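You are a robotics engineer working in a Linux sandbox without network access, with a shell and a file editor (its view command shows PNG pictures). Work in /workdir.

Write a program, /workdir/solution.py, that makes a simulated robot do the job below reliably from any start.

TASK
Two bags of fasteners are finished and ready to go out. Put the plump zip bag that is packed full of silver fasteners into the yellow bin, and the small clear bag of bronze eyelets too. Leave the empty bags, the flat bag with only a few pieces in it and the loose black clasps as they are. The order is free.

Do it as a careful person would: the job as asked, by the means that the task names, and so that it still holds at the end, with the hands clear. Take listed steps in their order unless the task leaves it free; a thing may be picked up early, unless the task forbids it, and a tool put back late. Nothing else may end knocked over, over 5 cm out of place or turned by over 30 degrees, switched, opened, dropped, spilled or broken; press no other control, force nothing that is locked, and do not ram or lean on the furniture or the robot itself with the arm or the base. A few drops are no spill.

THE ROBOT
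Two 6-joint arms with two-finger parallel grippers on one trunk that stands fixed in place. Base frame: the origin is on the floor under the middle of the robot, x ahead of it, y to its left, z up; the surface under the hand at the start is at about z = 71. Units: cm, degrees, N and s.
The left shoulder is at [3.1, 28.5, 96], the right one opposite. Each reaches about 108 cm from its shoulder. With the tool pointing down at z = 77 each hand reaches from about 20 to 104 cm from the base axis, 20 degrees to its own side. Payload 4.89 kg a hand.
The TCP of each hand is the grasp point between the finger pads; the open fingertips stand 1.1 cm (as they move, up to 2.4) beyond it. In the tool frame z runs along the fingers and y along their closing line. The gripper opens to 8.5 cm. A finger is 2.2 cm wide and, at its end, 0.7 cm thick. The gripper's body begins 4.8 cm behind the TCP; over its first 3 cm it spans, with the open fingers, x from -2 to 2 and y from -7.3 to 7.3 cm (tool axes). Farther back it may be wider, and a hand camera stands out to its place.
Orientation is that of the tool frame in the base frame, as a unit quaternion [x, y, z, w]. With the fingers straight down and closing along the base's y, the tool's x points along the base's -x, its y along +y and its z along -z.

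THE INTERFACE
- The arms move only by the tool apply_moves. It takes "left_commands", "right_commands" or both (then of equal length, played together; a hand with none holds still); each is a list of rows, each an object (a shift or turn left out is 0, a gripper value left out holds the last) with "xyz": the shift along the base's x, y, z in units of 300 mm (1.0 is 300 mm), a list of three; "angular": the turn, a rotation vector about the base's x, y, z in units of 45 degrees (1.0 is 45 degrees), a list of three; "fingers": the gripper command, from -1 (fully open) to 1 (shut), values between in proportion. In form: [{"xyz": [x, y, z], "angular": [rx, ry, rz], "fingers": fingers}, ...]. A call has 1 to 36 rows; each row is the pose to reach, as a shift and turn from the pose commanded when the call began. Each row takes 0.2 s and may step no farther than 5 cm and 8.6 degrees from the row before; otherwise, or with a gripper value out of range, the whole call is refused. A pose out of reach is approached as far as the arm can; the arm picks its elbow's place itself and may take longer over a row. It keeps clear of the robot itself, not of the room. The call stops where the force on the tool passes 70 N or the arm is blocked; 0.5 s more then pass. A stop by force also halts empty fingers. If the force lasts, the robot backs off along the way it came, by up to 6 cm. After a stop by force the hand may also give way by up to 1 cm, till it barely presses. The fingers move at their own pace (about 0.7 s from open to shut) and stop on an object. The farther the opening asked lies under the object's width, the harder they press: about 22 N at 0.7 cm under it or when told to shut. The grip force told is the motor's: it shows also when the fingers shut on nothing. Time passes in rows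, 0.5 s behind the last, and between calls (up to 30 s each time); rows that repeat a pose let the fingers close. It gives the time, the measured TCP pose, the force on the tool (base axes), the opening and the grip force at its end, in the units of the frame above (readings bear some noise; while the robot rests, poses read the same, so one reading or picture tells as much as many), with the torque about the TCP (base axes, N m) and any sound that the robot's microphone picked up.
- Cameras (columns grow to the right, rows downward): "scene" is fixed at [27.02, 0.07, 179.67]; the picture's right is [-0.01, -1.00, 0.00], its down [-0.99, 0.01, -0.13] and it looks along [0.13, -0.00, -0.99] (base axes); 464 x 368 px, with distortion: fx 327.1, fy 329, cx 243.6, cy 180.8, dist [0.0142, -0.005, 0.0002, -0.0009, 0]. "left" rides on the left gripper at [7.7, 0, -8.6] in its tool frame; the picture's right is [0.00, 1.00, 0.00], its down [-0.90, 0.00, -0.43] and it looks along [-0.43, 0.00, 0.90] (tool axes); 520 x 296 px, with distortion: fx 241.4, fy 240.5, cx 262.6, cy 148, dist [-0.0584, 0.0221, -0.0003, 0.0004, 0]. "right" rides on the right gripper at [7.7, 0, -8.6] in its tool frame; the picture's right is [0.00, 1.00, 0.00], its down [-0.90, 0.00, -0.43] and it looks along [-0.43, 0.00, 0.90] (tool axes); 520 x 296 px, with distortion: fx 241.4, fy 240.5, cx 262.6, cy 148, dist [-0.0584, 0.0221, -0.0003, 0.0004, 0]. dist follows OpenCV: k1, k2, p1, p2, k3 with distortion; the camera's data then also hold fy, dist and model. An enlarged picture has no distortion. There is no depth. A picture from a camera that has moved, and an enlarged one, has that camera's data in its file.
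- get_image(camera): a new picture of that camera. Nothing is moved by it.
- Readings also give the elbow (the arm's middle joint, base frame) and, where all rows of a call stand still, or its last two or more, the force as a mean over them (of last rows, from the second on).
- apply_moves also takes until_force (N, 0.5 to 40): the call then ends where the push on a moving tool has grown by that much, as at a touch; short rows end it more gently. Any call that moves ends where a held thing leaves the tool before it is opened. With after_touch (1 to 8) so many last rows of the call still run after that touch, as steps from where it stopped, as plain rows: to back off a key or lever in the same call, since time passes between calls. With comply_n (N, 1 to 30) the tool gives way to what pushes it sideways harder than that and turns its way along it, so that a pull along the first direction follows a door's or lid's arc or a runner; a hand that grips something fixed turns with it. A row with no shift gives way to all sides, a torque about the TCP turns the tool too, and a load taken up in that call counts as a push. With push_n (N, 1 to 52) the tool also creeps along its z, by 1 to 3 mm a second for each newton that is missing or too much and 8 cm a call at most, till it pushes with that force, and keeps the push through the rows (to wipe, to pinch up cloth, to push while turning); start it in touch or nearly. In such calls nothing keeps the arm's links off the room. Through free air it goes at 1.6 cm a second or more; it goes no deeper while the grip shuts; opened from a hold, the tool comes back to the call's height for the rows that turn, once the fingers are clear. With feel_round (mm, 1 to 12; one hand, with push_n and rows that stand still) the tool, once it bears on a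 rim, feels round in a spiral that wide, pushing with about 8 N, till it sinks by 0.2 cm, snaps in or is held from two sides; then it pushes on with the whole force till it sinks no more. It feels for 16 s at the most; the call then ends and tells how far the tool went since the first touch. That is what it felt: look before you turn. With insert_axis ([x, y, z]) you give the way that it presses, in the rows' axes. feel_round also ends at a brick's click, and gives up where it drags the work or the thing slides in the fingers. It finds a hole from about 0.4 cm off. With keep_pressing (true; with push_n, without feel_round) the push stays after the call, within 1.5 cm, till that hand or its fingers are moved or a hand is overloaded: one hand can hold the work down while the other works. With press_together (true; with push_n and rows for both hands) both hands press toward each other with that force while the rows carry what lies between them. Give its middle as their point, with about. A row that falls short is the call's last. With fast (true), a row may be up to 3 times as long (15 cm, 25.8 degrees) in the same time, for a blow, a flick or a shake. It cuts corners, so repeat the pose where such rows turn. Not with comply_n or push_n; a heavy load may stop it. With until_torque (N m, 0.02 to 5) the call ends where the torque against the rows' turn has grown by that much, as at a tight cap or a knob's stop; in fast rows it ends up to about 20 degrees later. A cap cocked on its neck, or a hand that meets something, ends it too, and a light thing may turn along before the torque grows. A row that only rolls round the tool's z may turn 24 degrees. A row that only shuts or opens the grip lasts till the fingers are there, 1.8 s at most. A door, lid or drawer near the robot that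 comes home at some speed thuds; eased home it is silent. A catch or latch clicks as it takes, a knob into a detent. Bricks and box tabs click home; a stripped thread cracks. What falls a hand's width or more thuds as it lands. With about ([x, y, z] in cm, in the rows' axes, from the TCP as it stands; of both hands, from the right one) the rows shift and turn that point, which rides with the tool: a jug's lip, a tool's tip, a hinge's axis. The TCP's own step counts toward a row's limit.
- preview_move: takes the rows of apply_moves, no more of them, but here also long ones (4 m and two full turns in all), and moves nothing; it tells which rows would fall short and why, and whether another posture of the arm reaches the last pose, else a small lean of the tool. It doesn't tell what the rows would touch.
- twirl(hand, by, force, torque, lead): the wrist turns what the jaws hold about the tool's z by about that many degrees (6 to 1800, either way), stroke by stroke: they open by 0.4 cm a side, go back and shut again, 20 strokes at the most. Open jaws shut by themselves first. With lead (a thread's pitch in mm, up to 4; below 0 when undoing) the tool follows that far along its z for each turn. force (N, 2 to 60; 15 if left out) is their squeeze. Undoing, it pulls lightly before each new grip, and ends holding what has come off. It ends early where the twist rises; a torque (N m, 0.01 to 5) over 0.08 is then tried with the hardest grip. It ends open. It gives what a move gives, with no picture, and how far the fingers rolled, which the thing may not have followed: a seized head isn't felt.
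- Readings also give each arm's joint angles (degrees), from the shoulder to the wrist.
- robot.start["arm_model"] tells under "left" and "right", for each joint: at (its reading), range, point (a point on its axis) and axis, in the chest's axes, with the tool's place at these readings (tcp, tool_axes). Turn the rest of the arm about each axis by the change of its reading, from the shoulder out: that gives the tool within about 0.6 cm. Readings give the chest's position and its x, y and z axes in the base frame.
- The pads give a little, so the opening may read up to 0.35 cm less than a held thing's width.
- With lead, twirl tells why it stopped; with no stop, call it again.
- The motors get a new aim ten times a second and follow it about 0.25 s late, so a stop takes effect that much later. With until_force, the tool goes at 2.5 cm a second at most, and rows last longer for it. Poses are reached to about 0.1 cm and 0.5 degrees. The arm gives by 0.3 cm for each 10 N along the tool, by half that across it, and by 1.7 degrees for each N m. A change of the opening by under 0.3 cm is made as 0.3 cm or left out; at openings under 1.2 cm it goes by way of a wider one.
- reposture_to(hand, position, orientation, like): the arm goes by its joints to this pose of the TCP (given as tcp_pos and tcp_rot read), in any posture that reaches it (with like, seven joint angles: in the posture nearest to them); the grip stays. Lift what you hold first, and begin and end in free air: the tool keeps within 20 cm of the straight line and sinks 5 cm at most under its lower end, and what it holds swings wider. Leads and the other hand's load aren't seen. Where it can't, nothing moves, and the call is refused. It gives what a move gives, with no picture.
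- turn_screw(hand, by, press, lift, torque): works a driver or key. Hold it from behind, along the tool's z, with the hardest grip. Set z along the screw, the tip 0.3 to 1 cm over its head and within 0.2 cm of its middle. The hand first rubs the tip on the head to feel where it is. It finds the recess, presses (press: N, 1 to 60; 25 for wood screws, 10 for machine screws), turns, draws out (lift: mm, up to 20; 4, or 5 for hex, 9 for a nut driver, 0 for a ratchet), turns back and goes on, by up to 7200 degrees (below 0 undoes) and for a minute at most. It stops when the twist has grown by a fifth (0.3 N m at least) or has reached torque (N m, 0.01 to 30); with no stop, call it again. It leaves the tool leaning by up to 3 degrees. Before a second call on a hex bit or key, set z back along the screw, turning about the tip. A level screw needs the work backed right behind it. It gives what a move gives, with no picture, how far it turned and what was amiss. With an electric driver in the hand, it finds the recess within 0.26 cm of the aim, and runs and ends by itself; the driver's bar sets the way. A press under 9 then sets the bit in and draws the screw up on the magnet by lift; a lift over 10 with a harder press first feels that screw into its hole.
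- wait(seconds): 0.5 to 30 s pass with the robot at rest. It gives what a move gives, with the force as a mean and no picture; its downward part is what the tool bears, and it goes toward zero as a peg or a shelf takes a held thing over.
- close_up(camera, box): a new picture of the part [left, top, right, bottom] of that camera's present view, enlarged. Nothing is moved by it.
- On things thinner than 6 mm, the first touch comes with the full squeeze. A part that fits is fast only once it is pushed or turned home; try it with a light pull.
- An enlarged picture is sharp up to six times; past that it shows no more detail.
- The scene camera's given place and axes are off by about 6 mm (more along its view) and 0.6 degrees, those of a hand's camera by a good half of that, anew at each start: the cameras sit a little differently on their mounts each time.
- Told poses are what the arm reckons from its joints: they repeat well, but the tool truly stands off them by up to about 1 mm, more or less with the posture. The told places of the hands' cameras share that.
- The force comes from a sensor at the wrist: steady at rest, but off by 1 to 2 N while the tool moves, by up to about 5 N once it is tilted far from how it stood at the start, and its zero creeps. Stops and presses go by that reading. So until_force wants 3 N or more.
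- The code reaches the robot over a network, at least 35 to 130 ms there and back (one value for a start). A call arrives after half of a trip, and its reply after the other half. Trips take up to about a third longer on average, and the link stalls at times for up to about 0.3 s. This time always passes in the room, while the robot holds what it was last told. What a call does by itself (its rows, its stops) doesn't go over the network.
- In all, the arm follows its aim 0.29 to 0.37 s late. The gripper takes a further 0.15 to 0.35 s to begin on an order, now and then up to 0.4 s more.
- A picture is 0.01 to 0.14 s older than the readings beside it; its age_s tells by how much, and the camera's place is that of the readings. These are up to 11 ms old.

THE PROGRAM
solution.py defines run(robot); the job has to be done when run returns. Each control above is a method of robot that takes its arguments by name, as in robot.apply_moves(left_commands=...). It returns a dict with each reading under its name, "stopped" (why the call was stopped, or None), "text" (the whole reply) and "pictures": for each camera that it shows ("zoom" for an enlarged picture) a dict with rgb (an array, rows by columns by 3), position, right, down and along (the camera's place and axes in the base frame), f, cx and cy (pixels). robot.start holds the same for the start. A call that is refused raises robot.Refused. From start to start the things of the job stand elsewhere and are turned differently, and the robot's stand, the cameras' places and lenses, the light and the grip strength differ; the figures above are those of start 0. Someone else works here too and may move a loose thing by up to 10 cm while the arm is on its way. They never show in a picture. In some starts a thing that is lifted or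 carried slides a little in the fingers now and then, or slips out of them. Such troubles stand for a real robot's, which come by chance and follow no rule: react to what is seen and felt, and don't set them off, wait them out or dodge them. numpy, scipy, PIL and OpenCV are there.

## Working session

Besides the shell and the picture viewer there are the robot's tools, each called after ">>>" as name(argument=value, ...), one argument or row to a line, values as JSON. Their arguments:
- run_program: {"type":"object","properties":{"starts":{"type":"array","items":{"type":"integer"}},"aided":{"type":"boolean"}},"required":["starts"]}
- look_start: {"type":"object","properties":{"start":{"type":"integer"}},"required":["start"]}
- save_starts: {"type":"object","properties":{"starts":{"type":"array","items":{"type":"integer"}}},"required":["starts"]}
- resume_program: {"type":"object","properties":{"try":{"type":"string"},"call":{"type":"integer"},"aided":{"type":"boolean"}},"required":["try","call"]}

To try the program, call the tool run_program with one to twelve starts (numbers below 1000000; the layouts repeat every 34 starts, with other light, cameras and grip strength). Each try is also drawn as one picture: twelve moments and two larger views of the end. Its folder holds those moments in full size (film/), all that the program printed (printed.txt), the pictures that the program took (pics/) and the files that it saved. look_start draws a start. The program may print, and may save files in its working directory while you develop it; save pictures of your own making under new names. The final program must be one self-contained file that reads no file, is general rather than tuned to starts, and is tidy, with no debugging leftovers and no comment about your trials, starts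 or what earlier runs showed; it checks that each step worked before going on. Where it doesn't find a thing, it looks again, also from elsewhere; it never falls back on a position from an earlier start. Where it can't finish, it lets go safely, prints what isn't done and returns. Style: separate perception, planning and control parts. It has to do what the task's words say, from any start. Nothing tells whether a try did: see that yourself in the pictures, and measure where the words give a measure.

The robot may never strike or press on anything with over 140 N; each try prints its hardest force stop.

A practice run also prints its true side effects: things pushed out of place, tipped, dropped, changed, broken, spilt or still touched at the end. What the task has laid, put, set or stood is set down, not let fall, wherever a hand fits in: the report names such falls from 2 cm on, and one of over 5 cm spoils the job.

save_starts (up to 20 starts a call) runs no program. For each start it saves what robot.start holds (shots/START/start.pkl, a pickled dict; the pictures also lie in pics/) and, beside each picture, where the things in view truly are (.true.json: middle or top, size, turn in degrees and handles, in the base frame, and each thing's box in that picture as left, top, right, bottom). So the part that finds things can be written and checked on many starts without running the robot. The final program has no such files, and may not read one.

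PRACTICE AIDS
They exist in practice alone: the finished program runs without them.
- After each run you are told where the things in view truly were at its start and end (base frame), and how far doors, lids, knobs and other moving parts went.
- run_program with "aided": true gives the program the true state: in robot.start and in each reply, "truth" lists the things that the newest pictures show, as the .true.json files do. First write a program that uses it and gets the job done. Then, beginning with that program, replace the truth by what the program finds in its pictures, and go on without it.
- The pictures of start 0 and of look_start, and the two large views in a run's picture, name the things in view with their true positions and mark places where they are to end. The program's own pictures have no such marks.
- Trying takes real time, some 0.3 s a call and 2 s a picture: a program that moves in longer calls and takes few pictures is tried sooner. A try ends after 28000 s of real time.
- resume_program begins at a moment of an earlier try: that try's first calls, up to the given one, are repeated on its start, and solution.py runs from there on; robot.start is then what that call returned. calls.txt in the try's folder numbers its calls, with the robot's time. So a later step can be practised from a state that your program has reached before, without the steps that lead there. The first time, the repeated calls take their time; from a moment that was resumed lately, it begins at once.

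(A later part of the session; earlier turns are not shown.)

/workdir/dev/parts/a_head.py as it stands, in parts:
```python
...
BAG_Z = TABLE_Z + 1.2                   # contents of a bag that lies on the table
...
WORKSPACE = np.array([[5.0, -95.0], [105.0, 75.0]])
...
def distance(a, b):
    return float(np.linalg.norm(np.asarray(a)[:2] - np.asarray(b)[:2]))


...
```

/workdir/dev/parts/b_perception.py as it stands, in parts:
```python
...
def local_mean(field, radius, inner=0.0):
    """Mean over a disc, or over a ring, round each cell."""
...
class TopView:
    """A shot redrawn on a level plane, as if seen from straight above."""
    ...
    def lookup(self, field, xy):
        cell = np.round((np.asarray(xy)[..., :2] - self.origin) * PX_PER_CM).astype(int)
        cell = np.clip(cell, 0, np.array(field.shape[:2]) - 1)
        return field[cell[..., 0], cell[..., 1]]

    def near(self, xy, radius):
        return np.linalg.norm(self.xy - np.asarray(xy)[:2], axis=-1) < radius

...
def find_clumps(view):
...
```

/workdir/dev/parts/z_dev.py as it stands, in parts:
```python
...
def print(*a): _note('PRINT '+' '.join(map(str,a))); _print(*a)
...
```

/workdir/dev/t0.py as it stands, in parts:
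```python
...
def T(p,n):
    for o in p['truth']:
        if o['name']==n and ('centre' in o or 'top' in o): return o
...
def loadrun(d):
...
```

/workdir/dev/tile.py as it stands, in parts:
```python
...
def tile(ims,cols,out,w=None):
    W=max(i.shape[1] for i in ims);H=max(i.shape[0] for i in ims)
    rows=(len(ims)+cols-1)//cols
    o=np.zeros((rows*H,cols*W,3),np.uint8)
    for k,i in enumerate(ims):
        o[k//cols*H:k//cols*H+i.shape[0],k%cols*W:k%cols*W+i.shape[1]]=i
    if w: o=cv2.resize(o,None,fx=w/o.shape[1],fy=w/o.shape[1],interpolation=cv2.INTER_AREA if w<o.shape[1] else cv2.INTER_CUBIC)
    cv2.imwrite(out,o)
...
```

```bash
cd /workdir; for f in dev/parts/c_planning.py dev/parts/d_control.py dev/parts/z_dev.py; do echo "=== $f"; cat $f; done
```

```text
=== dev/parts/c_planning.py
# ------------------------------------------------------------------------------- planning

CARRY_Z = TABLE_Z + 17.5                # a held bag clears everything on the table
LOOK_Z = TABLE_Z + 26.0
SHOULDER_PLATE_X = 17.0                 # front edge of the plate that carries the arms, about level with the bin's rim
TABLE_GRASP_GAP, TUB_GRASP_GAP, RELEASE_GAP, OPEN_GAP = 7.2, 8.0, 5.5, 8.5
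TUB_GRASP_TILT = 27.0

# Boxes (x from, x to, half y) that the open hand fills at heights over the table, in the tool's axes.
HAND_OUTLINE = {0.5: [(-1.1, 1.1, 4.4)], 4.5: [(-2.0, 2.0, 6.8)], 8.0: [(-3.5, 3.5, 7.0), (0.0, 10.5, 3.0)]}
# Boxes that a held bag and the fingers that let it go fill inside the bin.
RELEASE_OUTLINE = [(-5.5, 5.5, 2.8), (-2.0, 2.0, 6.5)]


@dataclass
class Pose:
    """A TCP pose: fingers down, turned by yaw and then leaned sideways in the plane they close in."""
    position: np.ndarray
    yaw: float
    tilt: float = 0.0

    @property
    def rotation(self):
        return Rotation.from_euler("ZX", [self.yaw, self.tilt], degrees=True) * Rotation.from_quat([0, 1, 0, 0])

    def at(self, z):
        return Pose(at_height(self.position, z), self.yaw, self.tilt)


@dataclass
class Reach:
    """The ring round its base in which an arm can point its fingers down."""
    base: np.ndarray
    side: int
    NEAR, FAR, WRIST_OFFSET, WRIST_RANGE = 36.0, 90.0, 13.5, 150.0

    def radius(self, xy):
        return np.linalg.norm(np.asarray(xy)[..., :2] - self.base, axis=-1)

    def strain(self, xy):
        """Zero in the comfortable part of the ring, growing toward its borders and beyond."""
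        radius = self.radius(xy)
        return np.maximum(radius - (self.FAR - 6), 0) + np.maximum(self.NEAR + 2 - radius, 0)

    def neutral_yaw(self, xy):
        lean = np.degrees(np.arcsin(min(1.0, self.WRIST_OFFSET / self.radius(xy))))
        return bearing(xy[:2] - self.base) + self.side * lean

    def nearest_yaw(self, xy, yaw, period=360.0):
        neutral = self.neutral_yaw(xy)
        return neutral + wrap(yaw - neutral, period)

    def yaws(self, xy, step):
        return self.neutral_yaw(xy) + np.arange(-self.WRIST_RANGE, self.WRIST_RANGE + 1, step)

    def viewpoint(self, xy, z):
        radius = self.radius(xy)
        return at_height(self.base + (xy[:2] - self.base) * np.clip(radius, self.NEAR, self.FAR - 5) / radius, z)

    def parking(self):
        position = at_height(self.base + [0.0, 48.0 * self.side], TABLE_Z + 34.0)
        return Pose(position, self.neutral_yaw(position))


def outline(boxes, xy, yaw):
    """Points spread over boxes of the tool's frame, for a hand at xy."""
    local = np.vstack([np.mgrid[back:front:7j, -half:half:7j].reshape(2, -1).T for back, front, half in boxes])
    return np.asarray(xy)[..., None, :2] + local @ np.array([-heading(yaw), heading(yaw + 90)])


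def signed_distance(free):
    inside, outside = (cv2.distanceTransform(np.uint8(mask), cv2.DIST_L2, 5) for mask in (free, ~free))
    return np.clip((inside - outside) / PX_PER_CM, -50, 50)


def room_round_bag(shots, xy, height):
    """Distance from obstacles at a height over the table. A place is free if any shot sees the table through it."""
    free = False
    for shot in shots:
        view = TopView.around(shot, xy, 18.0, TABLE_Z + height)
        blocked = view.bulky | ~view.seen | morph(view.plastic | (view.yellow < -0.1), cv2.MORPH_OPEN, 1.0)
        if height < 1:
            blocked |= morph(~view.wood, cv2.MORPH_OPEN, 0.4) & ~view.near(xy, 6.5)
        free = free | ~blocked
    return view, signed_distance(free)


def plan_table_grasp(sighting, shots, reach, failed_yaws):
    """Straight down on the contents: across the bag if there is room, else turned clear of its neighbours."""
    xy = sighting.position[:2]
    rooms = {height: room_round_bag(shots, xy, height) for height in HAND_OUTLINE}

    def merit(yaw):
        clearance = min(view.lookup(room, outline(HAND_OUTLINE[height], xy, yaw)).min()
                        for height, (view, room) in rooms.items())
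        askew = abs(wrap(yaw - sighting.axis, 180)) / 90
        failures = sum(abs(wrap(yaw - failed, 180)) < 25 for failed in failed_yaws)
        return min(clearance, 2.0) - 0.8 * askew - failures - 0.001 * abs(yaw - reach.neutral_yaw(xy))

    support = TABLE_Z if sighting.position[2] < BAG_Z + 2.0 else sighting.position[2] - (BAG_Z - TABLE_Z)
    return Pose(at_height(xy, support + fingertip_reach(0) + 0.07), max(reach.yaws(xy, 5), key=merit))


def plan_tub_grasp(sighting, reach):
    """Leaned so that the inner finger gets under the bag and the outer one passes over the rim.

    Closing upright would shove the bag off the rim and down among the clasps.
    """
    outward = bearing(sighting.position[:2] - sighting.tub)
    yaw = reach.nearest_yaw(sighting.position, outward - 90, 180)
    tilt = TUB_GRASP_TILT if abs(wrap(yaw + 90 - outward)) < 90 else -TUB_GRASP_TILT
    fingertips = at_height(sighting.position[:2] + 0.5 * heading(outward), RIM_Z - 0.5)
    rotation = Pose(fingertips, yaw, tilt).rotation
    return Pose(fingertips - rotation.apply([0, 0, fingertip_reach(0)]), yaw, tilt)


def release_clearance(bin_, xy, yaw):
    points = outline(RELEASE_OUTLINE, xy, yaw)
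    return np.minimum(bin_.inside_by(points), points[..., 0] - SHOULDER_PLATE_X).min(axis=-1)


def plan_releases(bin_, taken, reach, present):
    """Poses over the bin, best first: clear of the walls and the plate, beside other bags, close to the present pose."""
    grid = bin_.centre + np.mgrid[-12:12.1:0.5, -12:12.1:0.5].reshape(2, -1).T
    grid = grid[bin_.inside_by(grid) > 2]
    apart = np.min([np.linalg.norm(grid - xy, axis=1) for xy in taken or [bin_.centre]], axis=0)
    travel = np.linalg.norm(grid - present.position[:2], axis=1)
    general = 0.25 * np.minimum(apart, 6.0 if taken else 3.0) - 0.1 * reach.strain(grid) - 0.02 * travel
    options = []
    for turn in range(0, 360, 15):
        yaw = reach.nearest_yaw(bin_.centre, bin_.yaw + turn)
        clearance = release_clearance(bin_, grid, yaw)
        merit = np.minimum(clearance, 1.5) + general - 0.002 * abs(yaw - present.yaw)
        best = np.argmax(merit)
        if clearance[best] > -1 and abs(yaw - reach.neutral_yaw(grid[best])) < reach.WRIST_RANGE:
            options.append((merit[best], Pose(at_height(grid[best], CARRY_Z), yaw)))
    return [pose for _, pose in sorted(options, key=lambda option: -option[0])]


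def plan_route(view, start, goal, reach):
    """A point to go by, so that a bag which slips on the way lands on bare table."""
    hazard = local_mean(~view.wood & ~view.plastic, 6.0)
    vias = np.vstack([(start[:2] + goal[:2]) / 2, view.xy[::3 * PX_PER_CM, ::3 * PX_PER_CM].reshape(-1, 2)])
    cost = 5 * reach.strain(vias)
    for end in (start[:2], goal[:2]):
        path = vias[:, None] + np.linspace(0, 1, 30)[:, None] * (end - vias)[:, None]
        cost += np.linalg.norm(end - vias, axis=1) * (1 + 6 * view.lookup(hazard, path).mean(axis=1))
    return vias[np.argmin(cost)]


def plan_handover(view, reaches):
    """The barest spot of the table that both arms reach."""
    bare = morph(view.wood, cv2.MORPH_CLOSE, 0.4) & view.table
    return view.peak(signed_distance(bare) - sum(reach.strain(view.xy) for reach in reaches))[0]


=== dev/parts/d_control.py
# -------------------------------------------------------------------------------- control

ROW_STEP, ROW_TURN, ROWS_PER_CALL = 4.5, 7.5, 20
TOUCH_FORCE = 4.0
HELD_GAP = 0.1                          # shut on a bag, the fingers stay farther apart than this
ATTEMPTS = 7


class Setback(Exception):
    """A step did not work out."""


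class Arm:
    def __init__(self, robot, name):
        self.robot, self.name, self.reading = robot, name, robot.start
        shoulder = np.array(robot.start["arm_model"][name]["point"][0]) @ np.array(robot.start["chest axes"])
        self.reach = Reach((shoulder + robot.start["chest position"])[:2], 1 if name == "left" else -1)

    @property
    def position(self):
        return np.array(self.reading[f"{self.name}_tcp_pos"], float)

    @property
    def rotation(self):
        return Rotation.from_quat(self.reading[f"{self.name}_tcp_rot"])

    @property
    def gap(self):
        return self.reading[f"{self.name}_finger_gap"]

    @property
    def pose(self):
        x_axis, y_axis, _ = self.rotation.as_matrix().T
        yaw = self.reach.nearest_yaw(self.position, bearing(-x_axis))
        return Pose(self.position, yaw, np.degrees(np.arcsin(y_axis[2])))

    def rows(self, poses):
        return [{"xyz": ((pose.position - self.position) / 30).tolist(),
                 "angular": ((pose.rotation * self.rotation.inv()).as_rotvec(degrees=True) / 45).tolist()}
                for pose in poses]

    def apply(self, rows, **options):
        self.reading = self.robot.apply_moves(**{f"{self.name}_commands": rows}, **options)
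        return self.reading["stopped"]

    def path(self, goal, step, round_base):
        """Poses from here to the goal, in a straight line or swinging round the arm's base."""
        start, base = self.pose, self.reach.base
        length = np.linalg.norm(goal.position - start.position)
        angles = [bearing(pose.position[:2] - base) for pose in (start, goal)]
        radii = [self.reach.radius(pose.position) for pose in (start, goal)]
        if round_base:
            length = np.linalg.norm([np.radians(angles[1] - angles[0]) * max(radii), radii[1] - radii[0],
                                     goal.position[2] - start.position[2]])
        turn = np.hypot(goal.yaw - start.yaw, goal.tilt - start.tilt)
        count = int(np.ceil(max(length / step, turn / ROW_TURN, 1)))
        poses = []
        for t in np.arange(1, count + 1) / count:
            position = start.position + t * (goal.position - start.position)
            if round_base:
                position[:2] = base + np.interp(t, [0, 1], radii) * heading(np.interp(t, [0, 1], angles))
            poses.append(Pose(position, start.yaw + t * (goal.yaw - start.yaw), start.tilt + t * (goal.tilt - start.tilt)))
        return poses

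    def move(self, goal, step=ROW_STEP, round_base=False, touch=None):
        """Go to a pose. Given a touch force, stop on meeting something and tell whether that happened."""
        poses = self.path(goal, step, round_base)
        for first in range(0, len(poses), ROWS_PER_CALL):
            part = poses[first:first + ROWS_PER_CALL]
            stopped = self.apply(self.rows(part), **({"until_force": touch} if touch else {}))
            if stopped and "left the tool" in str(stopped):
                raise Setback("the bag slipped out of the fingers")
            if stopped and touch:
                return True
            if stopped or np.linalg.norm(self.position - part[-1].position) > 1.0:
                raise Setback(f"the {self.name} arm fell short ({stopped or 'out of reach'})")
        return False

    def can_reach(self, goal):
        poses = self.path(goal.at(self.position[2]), np.inf, False)
        rows = self.rows([poses[len(poses) // 2], poses[-1], goal])
        return "fall short" not in self.robot.preview_move(**{f"{self.name}_commands": rows})["text"]

    def set_gap(self, gap):
        self.apply([{"fingers": 1 - 2 * gap / OPEN_GAP}] * 5)

    def rise(self, z):
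        if self.position[2] < z - 0.5:
            self.move(self.pose.at(z), step=2.5)

    def travel(self, goal):
        self.rise(CARRY_Z)
        self.move(goal, round_base=True)

    def park(self):
        if distance(self.position, self.reach.parking().position) > 2:
            self.travel(self.reach.parking())

    def look(self):
        self.reading = {**self.reading, **self.robot.get_image(camera=self.name)}
        picture = self.reading["pictures"][self.name]
        return Shot(picture, covered=gripper_mask(picture, self.position, self.rotation, self.gap))


class Job:
    def __init__(self, robot):
        self.robot = robot
        self.arms = [Arm(robot, "right"), Arm(robot, "left")]
        self.overview = None            # the table as the scene camera last saw it
        self.clutter = None             # glinting things that lay on the table from the start
        self.bin = None
        self.placed = {}                # bag -> where it lies in the bin
        self.failed_yaws = []

    # Looking

    def survey(self):
        for arm in self.arms:
            arm.park()
        picture = self.robot.get_image(camera="scene")["pictures"]["scene"]
        height, width = picture["rgb"].shape[:2]
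        boxes = [[width * i // 3, height * j // 3, width * (i + 1) // 3, height * (j + 1) // 3]
                 for i in range(3) for j in range(3)]
        shot = Shot(picture, [self.robot.close_up(camera="scene", box=box)["pictures"]["zoom"] for box in boxes])
        self.overview = TopView(shot, WORKSPACE, BAG_Z)
        return shot

    def shots_of_table(self):
        """The scene camera's shot, and then, for as long as more are wanted, the hands' from all over the table."""
        yield self.survey()
        for arm in self.arms:
            for xy in np.mgrid[30:75:22, -55:30:40].reshape(2, -1).T:
                if min(self.arms, key=lambda a: a.reach.radius(xy)) is arm:
                    arm.travel(Pose(arm.reach.viewpoint(xy, LOOK_Z + 8), 0.0))
                    yield arm.look()
            arm.park()

    def search(self, bag):
        sighting, bin_ = None, None
        for shot in self.shots_of_table():
            sighting = sighting or find_bag(bag, shot, self.clutter)
            bin_ = bin_ or find_bin(shot)
            if self.clutter is None:
                self.clutter = [clump.xy for clump in find_clumps(self.overview) if not clump.silver]
            if sighting and bin_:
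                self.bin = bin_
                return sighting
        raise Setback("the bag was not found" if bin_ else "the bin was not found")

    def inspect(self, arm, bag, sighting):
        """Look at the bag from three sides, which also cancels the error of the camera's mount."""
        position = arm.reach.viewpoint(sighting.position, LOOK_Z)
        shots, found = [], []
        for turn in (-120, 0, 120):
            arm.travel(Pose(position, arm.reach.neutral_yaw(position) + turn))
            shots.append(arm.look())
            found.append(find_bag(bag, shots[-1], self.clutter, sighting))
        pairs = [(s, shot) for s, shot in zip(found, shots) if s]
        sighting = combine(*zip(*pairs)) if len(pairs) > 1 else None
        if sighting is None:
            raise Setback("the bag is no longer where it was seen")
        return sighting, shots

    # Picking

    def choose_arm(self, sighting):
        able = [arm for arm in self.arms if arm.reach.radius(sighting.position) < Reach.FAR]
        if not able:
            raise Setback("the bag is out of reach")
        chosen = min(able, key=lambda arm: arm.reach.strain(sighting.position) + 3 * arm.reach.strain(self.bin.centre))
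        for arm in self.arms:
            if arm is not chosen:
                arm.park()
        return chosen

    def pick_from_table(self, arm, sighting, shots):
        grasp = plan_table_grasp(sighting, shots, arm.reach, self.failed_yaws)
        arm.set_gap(TABLE_GRASP_GAP)
        arm.move(Pose(arm.reach.viewpoint(grasp.position, CARRY_Z), grasp.yaw))
        arm.move(grasp.at(CARRY_Z - 3))
        touched = arm.move(grasp, step=0.5, touch=TOUCH_FORCE)
        middle = glint_near(arm.look(), grasp.position, grasp.position[2] - 1.3, 3.0)
        if middle is None or distance(middle, grasp.position) > 2.0:
            raise Setback("the bag is not between the fingers")
        self.failed_yaws.append(grasp.yaw)
        if touched and arm.position[2] > grasp.position[2] + 1.0:
            raise Setback("the hand met something on its way down")
        if touched:
            arm.move(grasp.at(arm.position[2] + 0.3))
        self.grip_and_lift(arm)

    def pick_from_tub(self, arm, sighting):
        grasp = plan_tub_grasp(sighting, arm.reach)
        arm.set_gap(TUB_GRASP_GAP)
        arm.move(grasp.at(grasp.position[2] + 10))
        arm.move(grasp.at(grasp.position[2] + 5), step=2.0)
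        touched = arm.move(grasp, step=0.4, touch=TOUCH_FORCE)
        arm.look()
        if touched and arm.position[2] > grasp.position[2] + 0.7:
            raise Setback("the hand met something on its way down")
        self.grip_and_lift(arm)

    def grip_and_lift(self, arm):
        arm.set_gap(0.0)
        arm.move(arm.pose.at(arm.position[2] + 5), step=1.0)
        arm.move(Pose(at_height(arm.position, CARRY_Z), arm.pose.yaw), step=2.0)
        if arm.gap < HELD_GAP:
            raise Setback("the fingers closed on nothing")
        self.failed_yaws.clear()

    # Placing

    def carry(self, arm, goal):
        via = plan_route(self.overview, arm.position, goal.position, arm.reach)
        arm.move(Pose(at_height(via, CARRY_Z), (arm.pose.yaw + goal.yaw) / 2), step=3.0)
        arm.move(goal, step=3.0)

    def choose_release(self, arm):
        for pose in plan_releases(self.bin, list(self.placed.values()), arm.reach, arm.pose):
            if arm.can_reach(pose.at(TABLE_Z + 3)):
                return pose
        return None

    def set_down(self, arm):
        """Lower the bag till it is borne and let go; keep it, and rise again, if it meets something too soon."""
        pose = arm.pose
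        touched = arm.move(pose.at(TABLE_Z + 5.5), step=0.5, touch=3.0)
        if touched and arm.position[2] > TABLE_Z + 6.5:
            arm.rise(CARRY_Z)
            return False
        if touched or arm.move(pose.at(TABLE_Z + 2.9), step=0.2, touch=3.0):
            arm.move(pose.at(arm.position[2] + 0.15))
        arm.set_gap(RELEASE_GAP)
        arm.move(pose.at(arm.position[2] + 5), step=1.0)
        arm.rise(LOOK_Z - 3)
        return True

    def place(self, arm, bag):
        release = self.choose_release(arm)
        if release is None:
            spot = plan_handover(self.overview, [a.reach for a in self.arms])
            self.carry(arm, Pose(at_height(spot, CARRY_Z), arm.reach.nearest_yaw(spot, arm.pose.yaw, 180)))
            self.set_down(arm)
            raise Setback("the bin is out of this arm's reach, so the bag is left for the other")
        self.carry(arm, release)
        for _ in range(ATTEMPTS):
            self.bin = find_bin(arm.look()) or self.bin
            release = self.choose_release(arm)
            if release is None:
                raise Setback("no place in the bin can be reached")
            settled = distance(release.position, arm.position) < 1.5 and abs(release.yaw - arm.pose.yaw) < 20
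            arm.move(release, step=3.0)
            if arm.gap < HELD_GAP:
                raise Setback("the bag slipped out of the fingers")
            if settled and self.set_down(arm):
                break
        else:
            raise Setback("the bag could not be lowered into the bin")
        shot = arm.look()
        self.bin = find_bin(shot) or self.bin
        middle = glint_near(shot, release.position, BAG_Z + 0.4, 4.0)
        if middle is None or self.bin.inside_by(middle) < 0:
            raise Setback("the bag does not lie in the bin")
        self.placed[bag] = middle

    # The whole job

    def deliver(self, bag):
        sighting = self.search(bag)
        arm = self.choose_arm(sighting)
        arm.set_gap(OPEN_GAP)
        sighting, shots = self.inspect(arm, bag, sighting)
        if sighting.tub is None:
            self.pick_from_table(arm, sighting, shots)
        else:
            self.pick_from_tub(arm, sighting)
        self.place(arm, bag)

    def run(self):
        for bag in (SNAPS, EYELETS):
            for _ in range(ATTEMPTS):
                try:
                    self.deliver(bag)
                    break
                except (Setback, self.robot.Refused) as setback:
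                    print(f"{bag}: {setback}")
        for arm in self.arms:
            arm.park()
        for bag in (SNAPS, EYELETS):
            print(f"The {bag} is in the bin." if bag in self.placed else f"Not done: the {bag} is not in the bin.")


def run(robot):
    Job(robot).run()
=== dev/parts/z_dev.py


# ---- dev logging only
import pickle as _pk, traceback as _tb
_LOG=[]; _PICS=[]
def _note(s): _LOG.append(s)
def _fmt(x):
    if isinstance(x,np.ndarray): return str(np.round(x,1).tolist())
    if isinstance(x,(float,np.floating)): return '%.2f'%x
    if hasattr(x,'__dataclass_fields__'): return type(x).__name__+'('+' '.join(_fmt(getattr(x,k)) for k in x.__dataclass_fields__)+')'
    if isinstance(x,list): return '['+' '.join(_fmt(v) for v in x[:2])+']'
    return str(x)
def _wrap(name):
    f=globals()[name]
    def g(*a,**k):
        r=f(*a,**k); _note(f'   {name} -> {_fmt(r)}'); return r
    globals()[name]=g
for _n in 'find_bag find_bin combine glint_near plan_table_grasp plan_tub_grasp plan_releases plan_route plan_handover'.split():
    if _n in globals(): _wrap(_n)
_print=print
def print(*a): _note('PRINT '+' '.join(map(str,a))); _print(*a)
class _Spy:
    def __init__(s,r): s.r=r; s.start=r.start; s.Refused=r.Refused; s.last=r.start; s.n=0; s.seen={}
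    def __getattr__(s,name):
        def call(**k):
            q=getattr(s.r,name)(**k); s.n+=1
            tr=''
            for o in q.get('truth',[]) or []:
                if o['name'] in('filled snap bag','bronze eyelet bag','dispatch bin','clasp tub','navy thread cone') and name!='close_up':
                    c=np.array(o.get('centre',o.get('top')))
                    if o['name']=='dispatch bin': c[2]=0
                    if np.linalg.norm(c-s.seen.get(o['name'],0))>0.3: tr+=f" <{o['name'].split()[-2]} {c.tolist()} {o.get('yaw','')}>"; s.seen[o['name']]=c
            if name in('apply_moves','wait'):
                s.last=q; h='left' if 'left_commands' in k else 'right'
                snd=' '.join(l for l in q['text'].split('\n') if 'sound' in l or 'heard' in l)
                _note(f"{s.n} t{q['clock']:.0f} {h[0]} {np.round(q[h+'_tcp_pos'],1).tolist()} F{q[h+'_force']} g{q[h+'_finger_gap']} {str(q['stopped'] or '')[-90:]}{snd}{tr}")
            elif name=='preview_move':
                if 'short' in q['text']: _note(f"{s.n} preview {q['text'][:110]}")
            else:
                c=k['camera']; p=dict(q['pictures'][c if name=='get_image' else 'zoom'])
                p.update(cam=c,tag='tile' if name=='close_up' else 'scene' if c=='scene' else 'hand',n=s.n,truth=q.get('truth',[]))
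                if c!='scene': p.update(tcp=s.last[c+'_tcp_pos'],rot=s.last[c+'_tcp_rot'],gap=s.last[c+'_finger_gap'])
                _PICS.append(p)
                if name=='get_image': _note(f"{s.n} pic {c}{tr}")
            return q
        return call
_run=run
def run(robot):
    spy=_Spy(robot)
    try: _run(spy)
    except Exception: _note(_tb.format_exc()); raise
    finally:
        try: spy.get_image(camera='scene')
        except Exception: pass
        open('log.txt','w').write('\n'.join(_LOG)+'\n'); _pk.dump(_PICS,open('shots.pkl','wb'))
```

```bash
cd /workdir; cat dev/t0.py; echo ======; cat dev/v10.py; echo =====; cat dev/tile.py; echo ====; cat dev/truth.py; ls; ls runs | tail -40
```

```text
import pickle,glob,numpy as np,cv2
exec(open('/workdir/dev/parts/a_head.py').read()+open('/workdir/dev/parts/b_perception.py').read()+open('/workdir/dev/parts/c_planning.py').read())
from tile import tile
def mk(p,S=None):
    if p['cam']=='scene': return Shot(p,[q for q in S if q['tag']=='tile'] if p['tag']=='scene' else [])
    return Shot(p,covered=gripper_mask(p,np.array(p['tcp']),Rotation.from_quat(p['rot']),p['gap']))
def T(p,n):
    for o in p['truth']:
        if o['name']==n and ('centre' in o or 'top' in o): return o
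def TS(S,n):
    for p in S:
        if T(p,n): return T(p,n)
def clump(o,k):
    c=np.array(o['centre'][:2])
    return c-k*heading(o['yaw']+90) if 'yaw' in o else c
def gray(f,lo,hi): return cv2.cvtColor(np.uint8(np.clip((f-lo)/(hi-lo),0,1)*255),cv2.COLOR_GRAY2BGR)[::-1,::-1].copy()
def col(v): return np.uint8(v.rgb)[::-1,::-1,::-1].copy()
D={s:pickle.load(open(f'/workdir/runs/008_start{s}/shots.pkl','rb')) for s in (1,3,5,6,9,13,24,31)}
def loadrun(d):
    S=pickle.load(open(d+'/shots.pkl','rb')); out=[]
    for i,p in enumerate(S):
        if p['tag']=='scene':
            t=[]
            for q in S[i+1:i+10]:
                if q['tag']!='tile': break
                t.append(q)
            out.append((p,Shot(p,t)))
        elif p['tag']!='tile': out.append((p,mk(p)))
    return S,out
======
from t0 import *
import sys
dirs=sum([sorted(glob.glob('../runs/'+g)) for g in sys.argv[1:]],[])
rows=[]
for d in dirs:
    S,L=loadrun(d); last={}
    for p,sh in L:
        for n in('filled snap bag','bronze eyelet bag'):
            if T(p,n): last[n]=T(p,n)['centre']
        if p['tag']=='scene' and not sh.enlarged: continue
        if p['tag']!='scene' and (p['tcp'][2]<85 or p['gap']<4): continue
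        v=TopView(sh,WORKSPACE,BAG_Z)
        for k in find_clumps(v):
            lab='-'
            for n,c in last.items():
                if c[2]<74 and distance(k.xy,c)<3.5: lab=n[0]
            if k.red<0.2 and -0.18<k.yellow<0.36 and k.light>-0.4 and k.area>6 or lab!='-':
                ring=float(v.lookup(local_mean(v.bulky&v.seen,6.0),k.xy))
                core=morph(~v.wood,cv2.MORPH_ERODE,0.4)&v.near(k.xy,3.5)
                hp=v.light-v.smoothed(v.light,.4)
                inner=float(np.mean(abs(hp[core]))) if core.sum()>20 else 0
                cell=np.int32((k.xy-v.origin)*6); crop=np.pad(np.uint8(v.rgb),((48,48),(48,48),(0,0)))[cell[0]:cell[0]+96,cell[1]:cell[1]+96,::-1]
                rows.append((lab,p['tag']=='scene',k.sparkle,k.area,k.red,k.yellow,k.light,ring,inner,core.sum()/36,crop))
pickle.dump(rows,open('rows.pkl','wb'))
for lab in 'fb-':
  for sc in (True,False):
    X=np.array([r[2:10] for r in rows if r[0]==lab and r[1]==sc])
    if len(X): print(lab,sc,len(X),'\n  min',np.round(X.min(0),2).tolist(),'\n  med',np.round(np.median(X,0),2).tolist(),'\n  max',np.round(X.max(0),2).tolist())
F=sorted([r for r in rows if r[0]=='-'],key=lambda r:-r[2]*r[3])[:32]
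ims=[]
for r in F:
    im=cv2.resize(r[-1],None,fx=2,fy=2); cv2.putText(im,'%d %.2f %.0f r%.2f i%.2f'%(r[1],r[2],r[3],r[7],r[8]),(2,14),0,.45,(0,255,0),1); ims.append(im)
tile(ims,8,'v.png')
=====
import sys,cv2,numpy as np
def tile(ims,cols,out,w=None):
    W=max(i.shape[1] for i in ims);H=max(i.shape[0] for i in ims)
    rows=(len(ims)+cols-1)//cols
    o=np.zeros((rows*H,cols*W,3),np.uint8)
    for k,i in enumerate(ims):
        o[k//cols*H:k//cols*H+i.shape[0],k%cols*W:k%cols*W+i.shape[1]]=i
    if w: o=cv2.resize(o,None,fx=w/o.shape[1],fy=w/o.shape[1],interpolation=cv2.INTER_AREA if w<o.shape[1] else cv2.INTER_CUBIC)
    cv2.imwrite(out,o)
if __name__=='__main__':
    ims=[]
    for f in sys.argv[2:]:
        i=cv2.imread(f); cv2.putText(i,f.split('/')[-1][:-4],(3,14),0,0.5,(0,255,0),1); ims.append(i)
    tile(ims,int(sys.argv[1]),'/workdir/dev/v.png')
====
import json,pickle,numpy as np
def truth(s):
    T={}
    for c in ('scene','left','right'):
        for o in json.load(open(f'/workdir/shots/{s}/pics/000_{c}.true.json'))['things']:
            n=o['name']
            if n=='dispatch bin':
                o=dict(o); o['centre']=o.get('centre',o.get('top'))
            T[n]=o
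    return T
def load(s): return pickle.load(open(f'/workdir/shots/{s}/start.pkl','rb'))
dev
pics
runs
shots
solution.py
start0
005_start0
006_start0
006_start1
007_start0
008_start1
008_start13
008_start24
008_start3
008_start31
008_start5
008_start6
008_start9
009_start0
010_start18
010_start2
010_start20
010_start24
010_start26
010_start27
010_start33
010_start7
011_start18
011_start2
011_start20
011_start24
011_start26
011_start27
011_start33
011_start7
012_start18
012_start7
013_start7
014_start100
014_start107
014_start109
014_start112
014_start119
015_start24
015_start26
015_start27
```

View /workdir/start0/pics/000_scene.png

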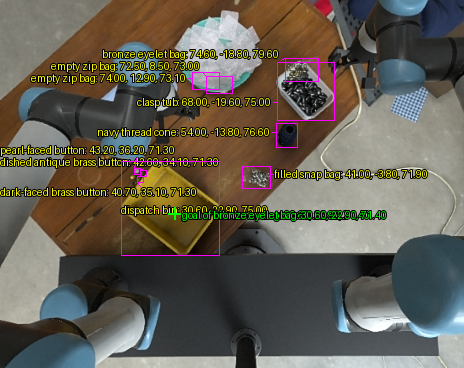

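```bash
cd /workdir/dev; sed -i "s/if p\['tag'\]!='scene' and (p\['tcp'\]/if p['cam']!='scene' and (p['tcp']/; s/if p\['tag'\]=='scene' and not sh.enlarged/if p['cam']=='scene' and not sh.enlarged/" v10.py; time python3 v10.py '008_*' '014_*'; cat ../runs/014_start100/log.txt | cut -c1-200
```

```text
f True 23 
  min [0.51, 11.33, 0.02, -0.02, 0.11, -0.0, 0.18, 6.39] 
  med [0.72, 30.14, 0.05, 0.07, 0.26, 0.0, 0.21, 23.67] 
  max [0.87, 33.42, 0.11, 0.09, 0.48, 0.06, 0.23, 26.75]
f False 60 
  min [0.25, 9.44, 0.01, 0.01, 0.14, -0.0, 0.04, 4.97] 
  med [0.63, 27.67, 0.05, 0.11, 0.33, 0.0, 0.18, 24.36] 
  max [0.93, 34.08, 0.21, 0.51, 0.47, 0.55, 0.24, 35.39]
b True 3 
  min [0.36, 14.53, 0.1, 0.2, -0.04, -0.0, 0.14, 9.56] 
  med [0.54, 15.36, 0.11, 0.22, -0.0, 0.0, 0.16, 10.11] 
  max [0.68, 27.0, 0.15, 0.23, 0.08, 0.0, 0.19, 22.33]
b False 6 
  min [0.44, 13.17, 0.11, 0.18, 0.16, -0.0, 0.15, 7.08] 
  med [0.56, 21.11, 0.12, 0.23, 0.23, 0.0, 0.16, 15.78] 
  max [0.65, 28.5, 0.14, 0.26, 0.35, 0.0, 0.18, 22.72]
- True 29 
  min [0.25, 6.11, -0.14, -0.17, 0.0, -0.0, 0.06, 2.97] 
  med [0.58, 13.31, 0.05, 0.05, 0.48, 0.31, 0.19, 17.22] 
  max [0.76, 17.5, 0.16, 0.36, 0.9, 0.73, 0.28, 36.81]
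- False 30 
  min [0.27, 6.14, -0.17, -0.18, 0.12, -0.0, 0.1, 3.39] 
  med [0.42, 9.69, 0.08, 0.04, 0.43, 0.38, 0.2, 24.74] 
  max [0.81, 17.64, 0.2, 0.36, 1.14, 0.51, 1.23, 37.92]
1 t5 r [22.2, -88.0, 104.0] F[0.9, -0.1, 0.0] g8.53  <snap [53.0, 27.1, 71.9] -40.0> <dispatch [35.4, 13.6, 0.0] 21.0> <eyelet [71.1, -15.2, 79.6] -170.0>
2 t6 r [6.0, -90.0, 105.0] F[1.2, -0.5, 0.5] g8.53 
3 t11 l [5.9, 90.1, 105.0] F[0.3, -1.0, -0.4] g8.53 
4 pic scene
   find_bag -> Sighting([53.5, 25.4, 72.2] -135.40 None)
   find_bin -> Bin([36.0, 12.5] 111.40 0.81)
14 t15 r [6.0, -90.0, 105.0] F[0.2, -0.1, -0.1] g8.53 
15 t20 r [61.1, -71.8, 101.6] F[-0.3, 0.1, -0.1] g8.53 
16 t26 r [70.6, 0.3, 98.2] F[0.0, -0.1, 0.0] g8.53  <clasp [64.5, -16.0, 75.0] 130.0>
17 t28 r [53.4, 25.4, 97.0] F[0.4, -0.2, -0.6] g8.53 
18 pic right
   find_bag -> Sighting([52.6, 26.7, 72.2] 61.77 None)
19 t33 r [53.5, 25.4, 97.0] F[0.1, 0.1, -0.2] g8.53 
20 pic right
   find_bag -> Sighting([52.5, 26.6, 72.2] 52.06 None)
21 t37 r [53.6, 25.4, 97.0] F[0.0, 0.1, -0.1] g8.53 
22 pic right
   find_bag -> Sighting([52.8, 26.8, 72.2] 47.35 None)
   combine -> Sighting([52.6, 26.7, 71.8] 53.71 None)
   plan_table_grasp -> Pose([52.6, 26.7, 73.5] 76.51 0.00)
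23 t39 r [53.6, 25.4, 97.0] F[-0.3, -0.1, -0.1] g7.24 
24 t42 r [52.6, 26.7, 88.5] F[0.4, 0.3, -0.1] g7.24 
25 t43 r [52.6, 26.8, 85.6] F[0.1, 0.2, 0.4] g7.24 
26 t47 r [52.6, 26.8, 76.0] F[0.4, -0.2, -0.4] g7.2 
27 t49 r [52.5, 26.7, 73.5] F[-0.2, 0.2, 0.2] g7.2 
28 pic right
   glint_near -> [52.2, 26.0]
29 t56 r [52.6, 26.7, 73.6] F[0.0, -0.2, 1.9] g0.47 
30 t57 r [52.5, 26.7, 78.5] F[0.1, 0.1, -0.6] g0.47  <snap [53.0, 27.0, 76.5] >
31 t59 r [52.5, 26.7, 88.6] F[-0.2, -0.2, -1.2] g0.43  <snap [53.0, 27.0, 86.6] >
   plan_releases -> [Pose([35.0, 15.5, 88.5] 66.40 0.00) Pose([35.0, 15.0, 88.5] 51.40 0.00)]
   plan_route -> [47.0, 25.0]
33 t60 r [47.0, 24.9, 88.5] F[0.7, 0.2, -0.5] g0.43  <snap [47.5, 25.1, 86.5] >
34 t62 r [35.0, 15.5, 88.5] F[1.1, 0.4, -1.1] g0.47  <snap [35.5, 15.7, 86.5] > <thread [50.5, -10.2, 76.6] 135.0>
35 pic right
   find_bin -> Bin([35.4, 13.8] 111.20 0.34)
   plan_releases -> [Pose([34.4, 16.8, 88.5] 66.20 0.00) Pose([34.4, 16.2, 88.5] 51.20 0.00)]
37 t64 r [34.4, 16.8, 88.5] F[0.1, -0.4, -0.2] g0.47  <snap [34.8, 17.0, 86.4] >
38 t68 r [34.3, 16.8, 78.6] F[-0.5, 0.2, -0.4] g0.47  <snap [34.8, 17.1, 76.6] >
39 t70 r [34.4, 16.7, 76.5] F[0.0, -0.3, -0.7] g0.47  <snap [34.9, 17.0, 74.5] >
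40 t73 r [34.4, 16.8, 74.0] F[-0.1, -0.1, 1.2] g0.47  as was asked; the commanded pose now lies on the row's line, as far along as the tool got <snap [34.8, 17.0, 72.2] >
41 t74 r [34.4, 16.7, 74.2] F[0.3, 0.6, -0.3] g0.47 
42 t77 r [34.4, 16.7, 74.1] F[0.3, 0.1, 0.1] g5.47 
43 t79 r [34.3, 16.8, 79.2] F[-0.7, -0.4, -0.5] g5.47 
44 t80 r [34.3, 16.8, 94.0] F[-0.5, 0.0, -0.5] g5.47 
45 pic right
   find_bin -> Bin([35.3, 13.6] 110.60 0.44)
   glint_near -> [34.3, 15.9]
46 t85 r [61.2, -54.6, 99.5] F[0.7, 0.3, 0.1] g5.47 
47 t90 r [6.0, -90.0, 105.0] F[0.4, -0.8, 0.0] g5.47 
48 pic scene
   find_bag -> Sighting([71.3, -14.5, 79.6] 0.00 [65.7, -16.5])
   find_bin -> Bin([36.1, 12.4] 111.60 0.80)
58 t94 r [6.0, -90.0, 105.0] F[0.8, -0.3, -0.2] g8.53 
59 t100 r [64.7, -62.9, 99.9] F[0.0, 0.1, 0.1] g8.53 
60 t104 r [71.4, -14.4, 97.0] F[-0.2, 0.0, 0.1] g8.53 
61 pic right
   find_bag -> Sighting([70.6, -13.3, 79.6] 0.00 [63.5, -17.1])
62 t109 r [71.3, -14.4, 97.0] F[0.3, -0.3, -0.2] g8.53 
63 pic right
   find_bag -> Sighting([70.7, -13.0, 79.6] 0.00 [65.0, -15.3])
64 t113 r [71.3, -14.4, 97.0] F[0.0, -0.2, -0.1] g8.53 
65 pic right
   find_bag -> Sighting([70.5, -13.6, 79.6] 0.00 [65.5, -16.3])
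   combine -> Sighting([70.6, -13.3, 79.6] 0.00 [64.7, -16.2])
   plan_tub_grasp -> Pose([70.1, -13.6, 80.7] -63.80 27.00)
66 t115 r [71.3, -14.5, 97.0] F[0.1, -0.2, 0.0] g8.03 
67 t119 r [70.3, -13.8, 92.3] F[1.1, -0.3, 0.4] g8.03 
68 t121 r [70.1, -13.6, 90.8] F[-0.8, -1.0, 0.6] g8.03 
69 t122 r [70.0, -13.6, 85.7] F[-0.7, -0.9, 1.0] g8.03 
70 t126 r [70.1, -13.6, 80.7] F[-1.2, -0.6, 0.2] g8.03 
71 pic right
72 t132 r [70.0, -13.6, 80.8] F[-2.4, -0.8, 1.7] g0.29 
73 t134 r [70.0, -13.6, 85.7] F[-0.7, -0.5, -0.5] g0.29  <eyelet [71.3, -15.1, 84.3] >
74 t135 r [70.0, -13.6, 88.6] F[0.3, 0.2, -0.5] g0.29  <eyelet [70.8, -15.4, 87.0] >
   plan_releases -> [Pose([37.6, 9.4, 88.5] -23.40 0.00) Pose([37.1, 9.9, 88.5] -8.40 0.00)]
   plan_route -> [68.0, -5.0]
76 t137 r [68.0, -5.0, 88.4] F[-0.2, 0.3, -0.6] g0.29  <eyelet [69.5, -6.4, 86.7] >
77 t140 r [37.6, 9.4, 88.5] F[-0.2, 0.1, -0.2] g0.29  <eyelet [39.5, 8.6, 86.8] >
78 pic right
   find_bin -> Bin([35.0, 14.0] 114.50 0.30)
   plan_releases -> [Pose([36.5, 11.0, 88.5] -20.50 0.00) Pose([36.5, 10.5, 88.5] -65.50 0.00)]
80 t141 r [36.6, 11.0, 88.5] F[-0.1, -0.2, -1.0] g0.29  <eyelet [38.5, 10.3, 86.8] >
81 pic right
   find_bin -> Bin([34.8, 14.4] 114.70 0.27)
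   plan_releases -> [Pose([36.3, 11.4, 88.5] -20.30 0.00) Pose([36.3, 10.9, 88.5] -65.30 0.00)]
83 t143 r [36.3, 11.4, 88.5] F[0.2, 0.1, -0.8] g0.29  <eyelet [38.2, 10.7, 86.8] >
84 t147 r [36.3, 11.4, 78.6] F[-0.3, 0.1, -0.2] g0.29  <eyelet [38.3, 10.7, 76.9] >
85 t149 r [36.2, 11.4, 76.5] F[0.1, -0.1, -0.1] g0.29  <eyelet [38.2, 10.7, 74.9] >
86 t152 r [36.4, 11.4, 74.8] F[-0.1, -0.2, 1.1] g0.25  as was asked; the commanded pose now lies on the row's line, as far along as the tool got <eyelet [38.3, 10.7, 73.3] >
87 t152 r [36.3, 11.3, 74.9] F[-0.5, 0.2, 0.4] g0.25 
88 t155 r [36.3, 11.3, 74.8] F[-0.3, 0.1, -0.2] g5.51  <eyelet [38.5, 10.1, 72.6] >
89 t157 r [36.3, 11.4, 79.8] F[-0.3, 0.1, -0.9] g5.51 
90 t159 r [36.2, 11.4, 94.1] F[-0.5, 0.3, -0.6] g5.51 
91 pic right
   find_bin -> Bin([35.2, 13.5] 111.50 0.38)
   glint_near -> [36.7, 11.4]
92 t164 r [55.6, -63.2, 100.2] F[-0.2, 0.8, -0.5] g5.51 
93 t168 r [6.0, -89.9, 105.0] F[-0.2, 0.4, -0.4] g5.51 
PRINT The bag of silver fasteners is in the bin.
PRINT The bag of bronze eyelets is in the bin.
94 pic scene
real	1m7.577s
user	1m7.031s
sys	0m2.821s
```

View /workdir/dev/v.png

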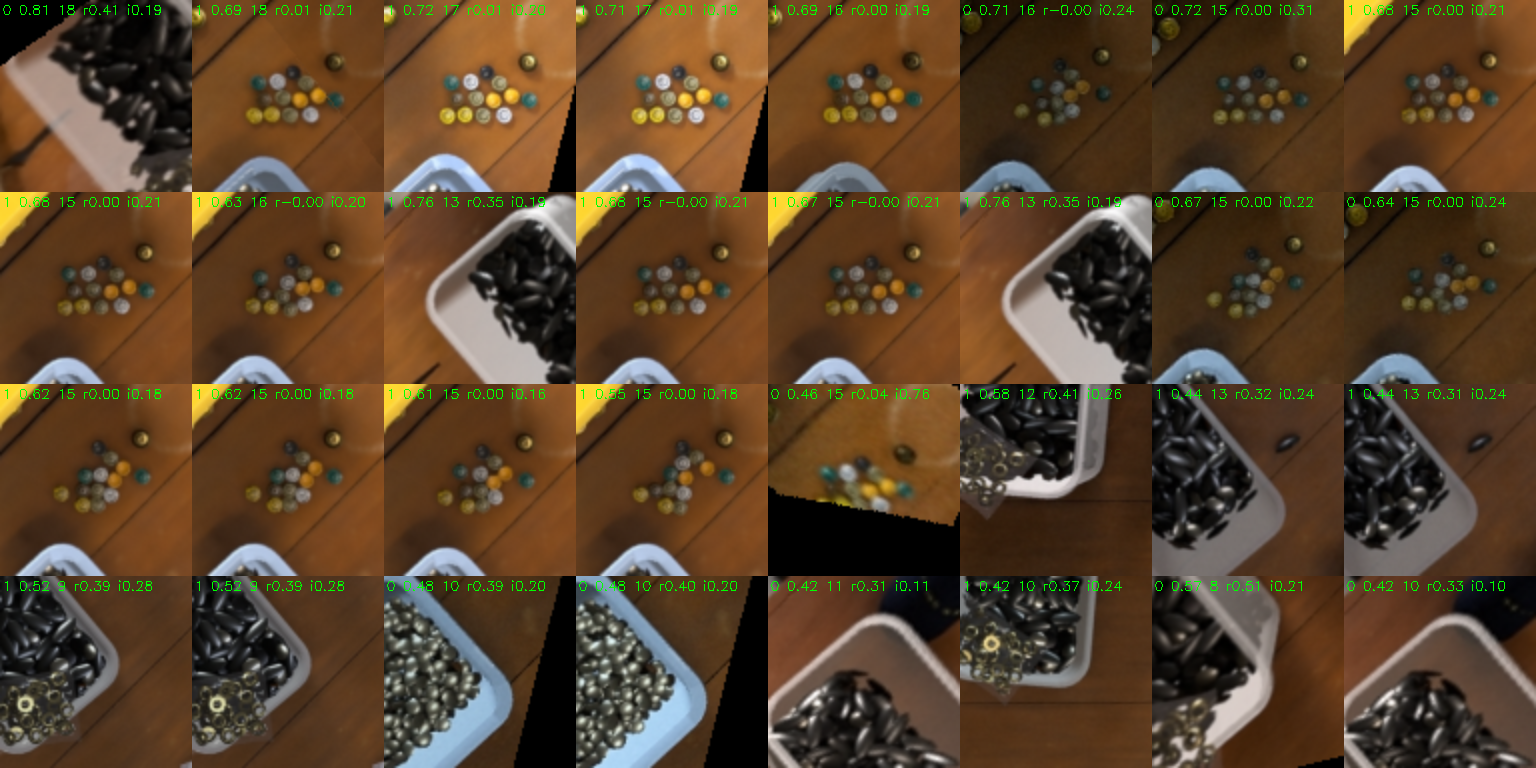

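```bash
cd /workdir/dev; cat > v11.py <<'EOF'
from t0 import *
import sys
from multiprocessing import Pool
dirs=sum([sorted(glob.glob('../runs/'+g)) for g in sys.argv[1:]],[])
def one(d):
    rows=[]
    S,L=loadrun(d); last={}
    for p,sh in L:
        for n in('filled snap bag','bronze eyelet bag'):
            if T(p,n): last[n]=T(p,n)['centre']
        if p['cam']=='scene' and not sh.enlarged: continue
        if p['cam']!='scene' and (p['tcp'][2]<85 or p['gap']<4): continue
        v=TopView(sh,WORKSPACE,BAG_Z)
        for k in find_clumps(v):
            lab='-'
            for n,c in last.items():
                if c[2]<74 and distance(k.xy,c)<3.5: lab=n[0]
            ring=float(v.lookup(local_mean(v.bulky&v.seen,6.0),k.xy))
            if ring<0.25 and k.area>6 or lab!='-':
                m=v.near(k.xy,3.0)&~v.wood&v.seen
                sp=float(np.hypot(np.std(v.yellow[m]),np.std(v.red[m]))) if m.sum()>10 else 9
                fill=float((~v.wood)[v.near(k.xy,1.6)].mean())
                cell=np.int32((k.xy-v.origin)*6); crop=np.pad(np.uint8(v.rgb),((48,48),(48,48),(0,0)))[cell[0]:cell[0]+96,cell[1]:cell[1]+96,::-1]
                rows.append((lab,p['cam']=='scene',k.sparkle,k.area,k.red,k.yellow,k.light,ring,sp,fill,crop,d,p.get('n')))
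    return rows
if __name__=='__main__':
    rows=sum(Pool(4).map(one,dirs),[])
    pickle.dump(rows,open('rows.pkl','wb'))
    print('sparkle area red yellow light ring spread fill')
    for lab in 'fb-':
      for sc in (True,False):
        X=np.array([r[2:10] for r in rows if r[0]==lab and r[1]==sc])
        if len(X): print(lab,sc,len(X),*['\n  %d'%q+str(np.round(np.percentile(X,q,axis=0),2).tolist()) for q in (0,10,50,90,100)])
    F=sorted([r for r in rows if r[0]=='-'],key=lambda r:r[8])[:16]+sorted([r for r in rows if r[0]!='-'],key=lambda r:-r[8])[:8]+sorted([r for r in rows if r[0]!='-'],key=lambda r:r[2])[:8]
    ims=[]
    for r in F:
        im=cv2.resize(r[10],None,fx=2,fy=2); cv2.putText(im,'%s%d %.2f %.0f s%.2f f%.2f'%(r[0],r[1],r[2],r[3],r[8],r[9]),(2,14),0,.45,(0,255,0),1);cv2.putText(im,'r%.2f y%.2f l%.2f'%r[4:7],(2,28),0,.45,(0,255,0),1);cv2.putText(im,r[11][8:]+' '+str(r[12]),(2,186),0,.45,(0,255,0),1); ims.append(im)
    tile(ims,8,'v.png')
EOF
nproc; time python3 v11.py '008_*' '014_*'
```

```text
2
sparkle area red yellow light ring spread fill
f True 23 
  0[0.51, 11.33, 0.02, -0.02, 0.11, -0.0, 0.06, 0.61] 
  10[0.51, 11.42, 0.02, 0.01, 0.11, -0.0, 0.06, 0.63] 
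  50[0.72, 30.14, 0.05, 0.07, 0.26, 0.0, 0.07, 1.0] 
  90[0.85, 32.11, 0.1, 0.09, 0.4, 0.0, 0.08, 1.0] 
  100[0.87, 33.42, 0.11, 0.09, 0.48, 0.06, 0.09, 1.0]
f False 60 
  0[0.25, 9.44, 0.01, 0.01, 0.14, -0.0, 0.05, 0.48] 
  10[0.34, 15.04, 0.01, 0.05, 0.19, -0.0, 0.06, 0.74] 
  50[0.63, 27.67, 0.05, 0.11, 0.33, 0.0, 0.07, 1.0] 
  90[0.78, 31.84, 0.17, 0.36, 0.42, 0.22, 0.17, 1.0] 
  100[0.93, 34.08, 0.21, 0.51, 0.47, 0.55, 0.36, 1.0]
b True 3 
  0[0.36, 14.53, 0.1, 0.2, -0.04, -0.0, 0.08, 0.74] 
  10[0.4, 14.69, 0.1, 0.2, -0.04, -0.0, 0.08, 0.76] 
  50[0.54, 15.36, 0.11, 0.22, -0.0, 0.0, 0.08, 0.85] 
  90[0.65, 24.67, 0.14, 0.22, 0.06, 0.0, 0.09, 0.97] 
  100[0.68, 27.0, 0.15, 0.23, 0.08, 0.0, 0.09, 1.0]
b False 6 
  0[0.44, 13.17, 0.11, 0.18, 0.16, -0.0, 0.07, 0.73] 
  10[0.47, 13.21, 0.11, 0.18, 0.16, -0.0, 0.07, 0.76] 
  50[0.56, 21.11, 0.12, 0.23, 0.23, 0.0, 0.07, 0.91] 
  90[0.63, 28.21, 0.13, 0.25, 0.33, 0.0, 0.07, 1.0] 
  100[0.65, 28.5, 0.14, 0.26, 0.35, 0.0, 0.07, 1.0]
- True 115 
  0[0.25, 6.11, -0.18, -0.43, -0.88, -0.0, 0.17, 0.42] 
  10[0.28, 11.53, -0.14, -0.36, -0.66, -0.0, 0.19, 0.52] 
  50[0.52, 15.44, 0.15, 0.37, -0.01, 0.0, 0.36, 0.82] 
  90[0.75, 24.55, 0.22, 1.13, 0.48, 0.16, 0.67, 1.0] 
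  100[0.91, 34.78, 0.23, 1.34, 0.66, 0.23, 0.82, 1.0]
- False 131 
  0[0.25, 7.31, -0.21, -0.59, -1.13, -0.0, 0.1, 0.31] 
  10[0.32, 9.72, -0.14, -0.39, -1.0, -0.0, 0.19, 0.43] 
  50[0.55, 15.0, 0.17, 0.5, -0.04, 0.0, 0.44, 0.73] 
  90[0.82, 25.47, 0.21, 0.78, 0.42, 0.2, 0.66, 1.0] 
  100[0.97, 37.5, 0.24, 1.24, 0.65, 0.24, 0.83, 1.0]
real	0m44.936s
user	1m20.304s
sys	0m4.317s
```

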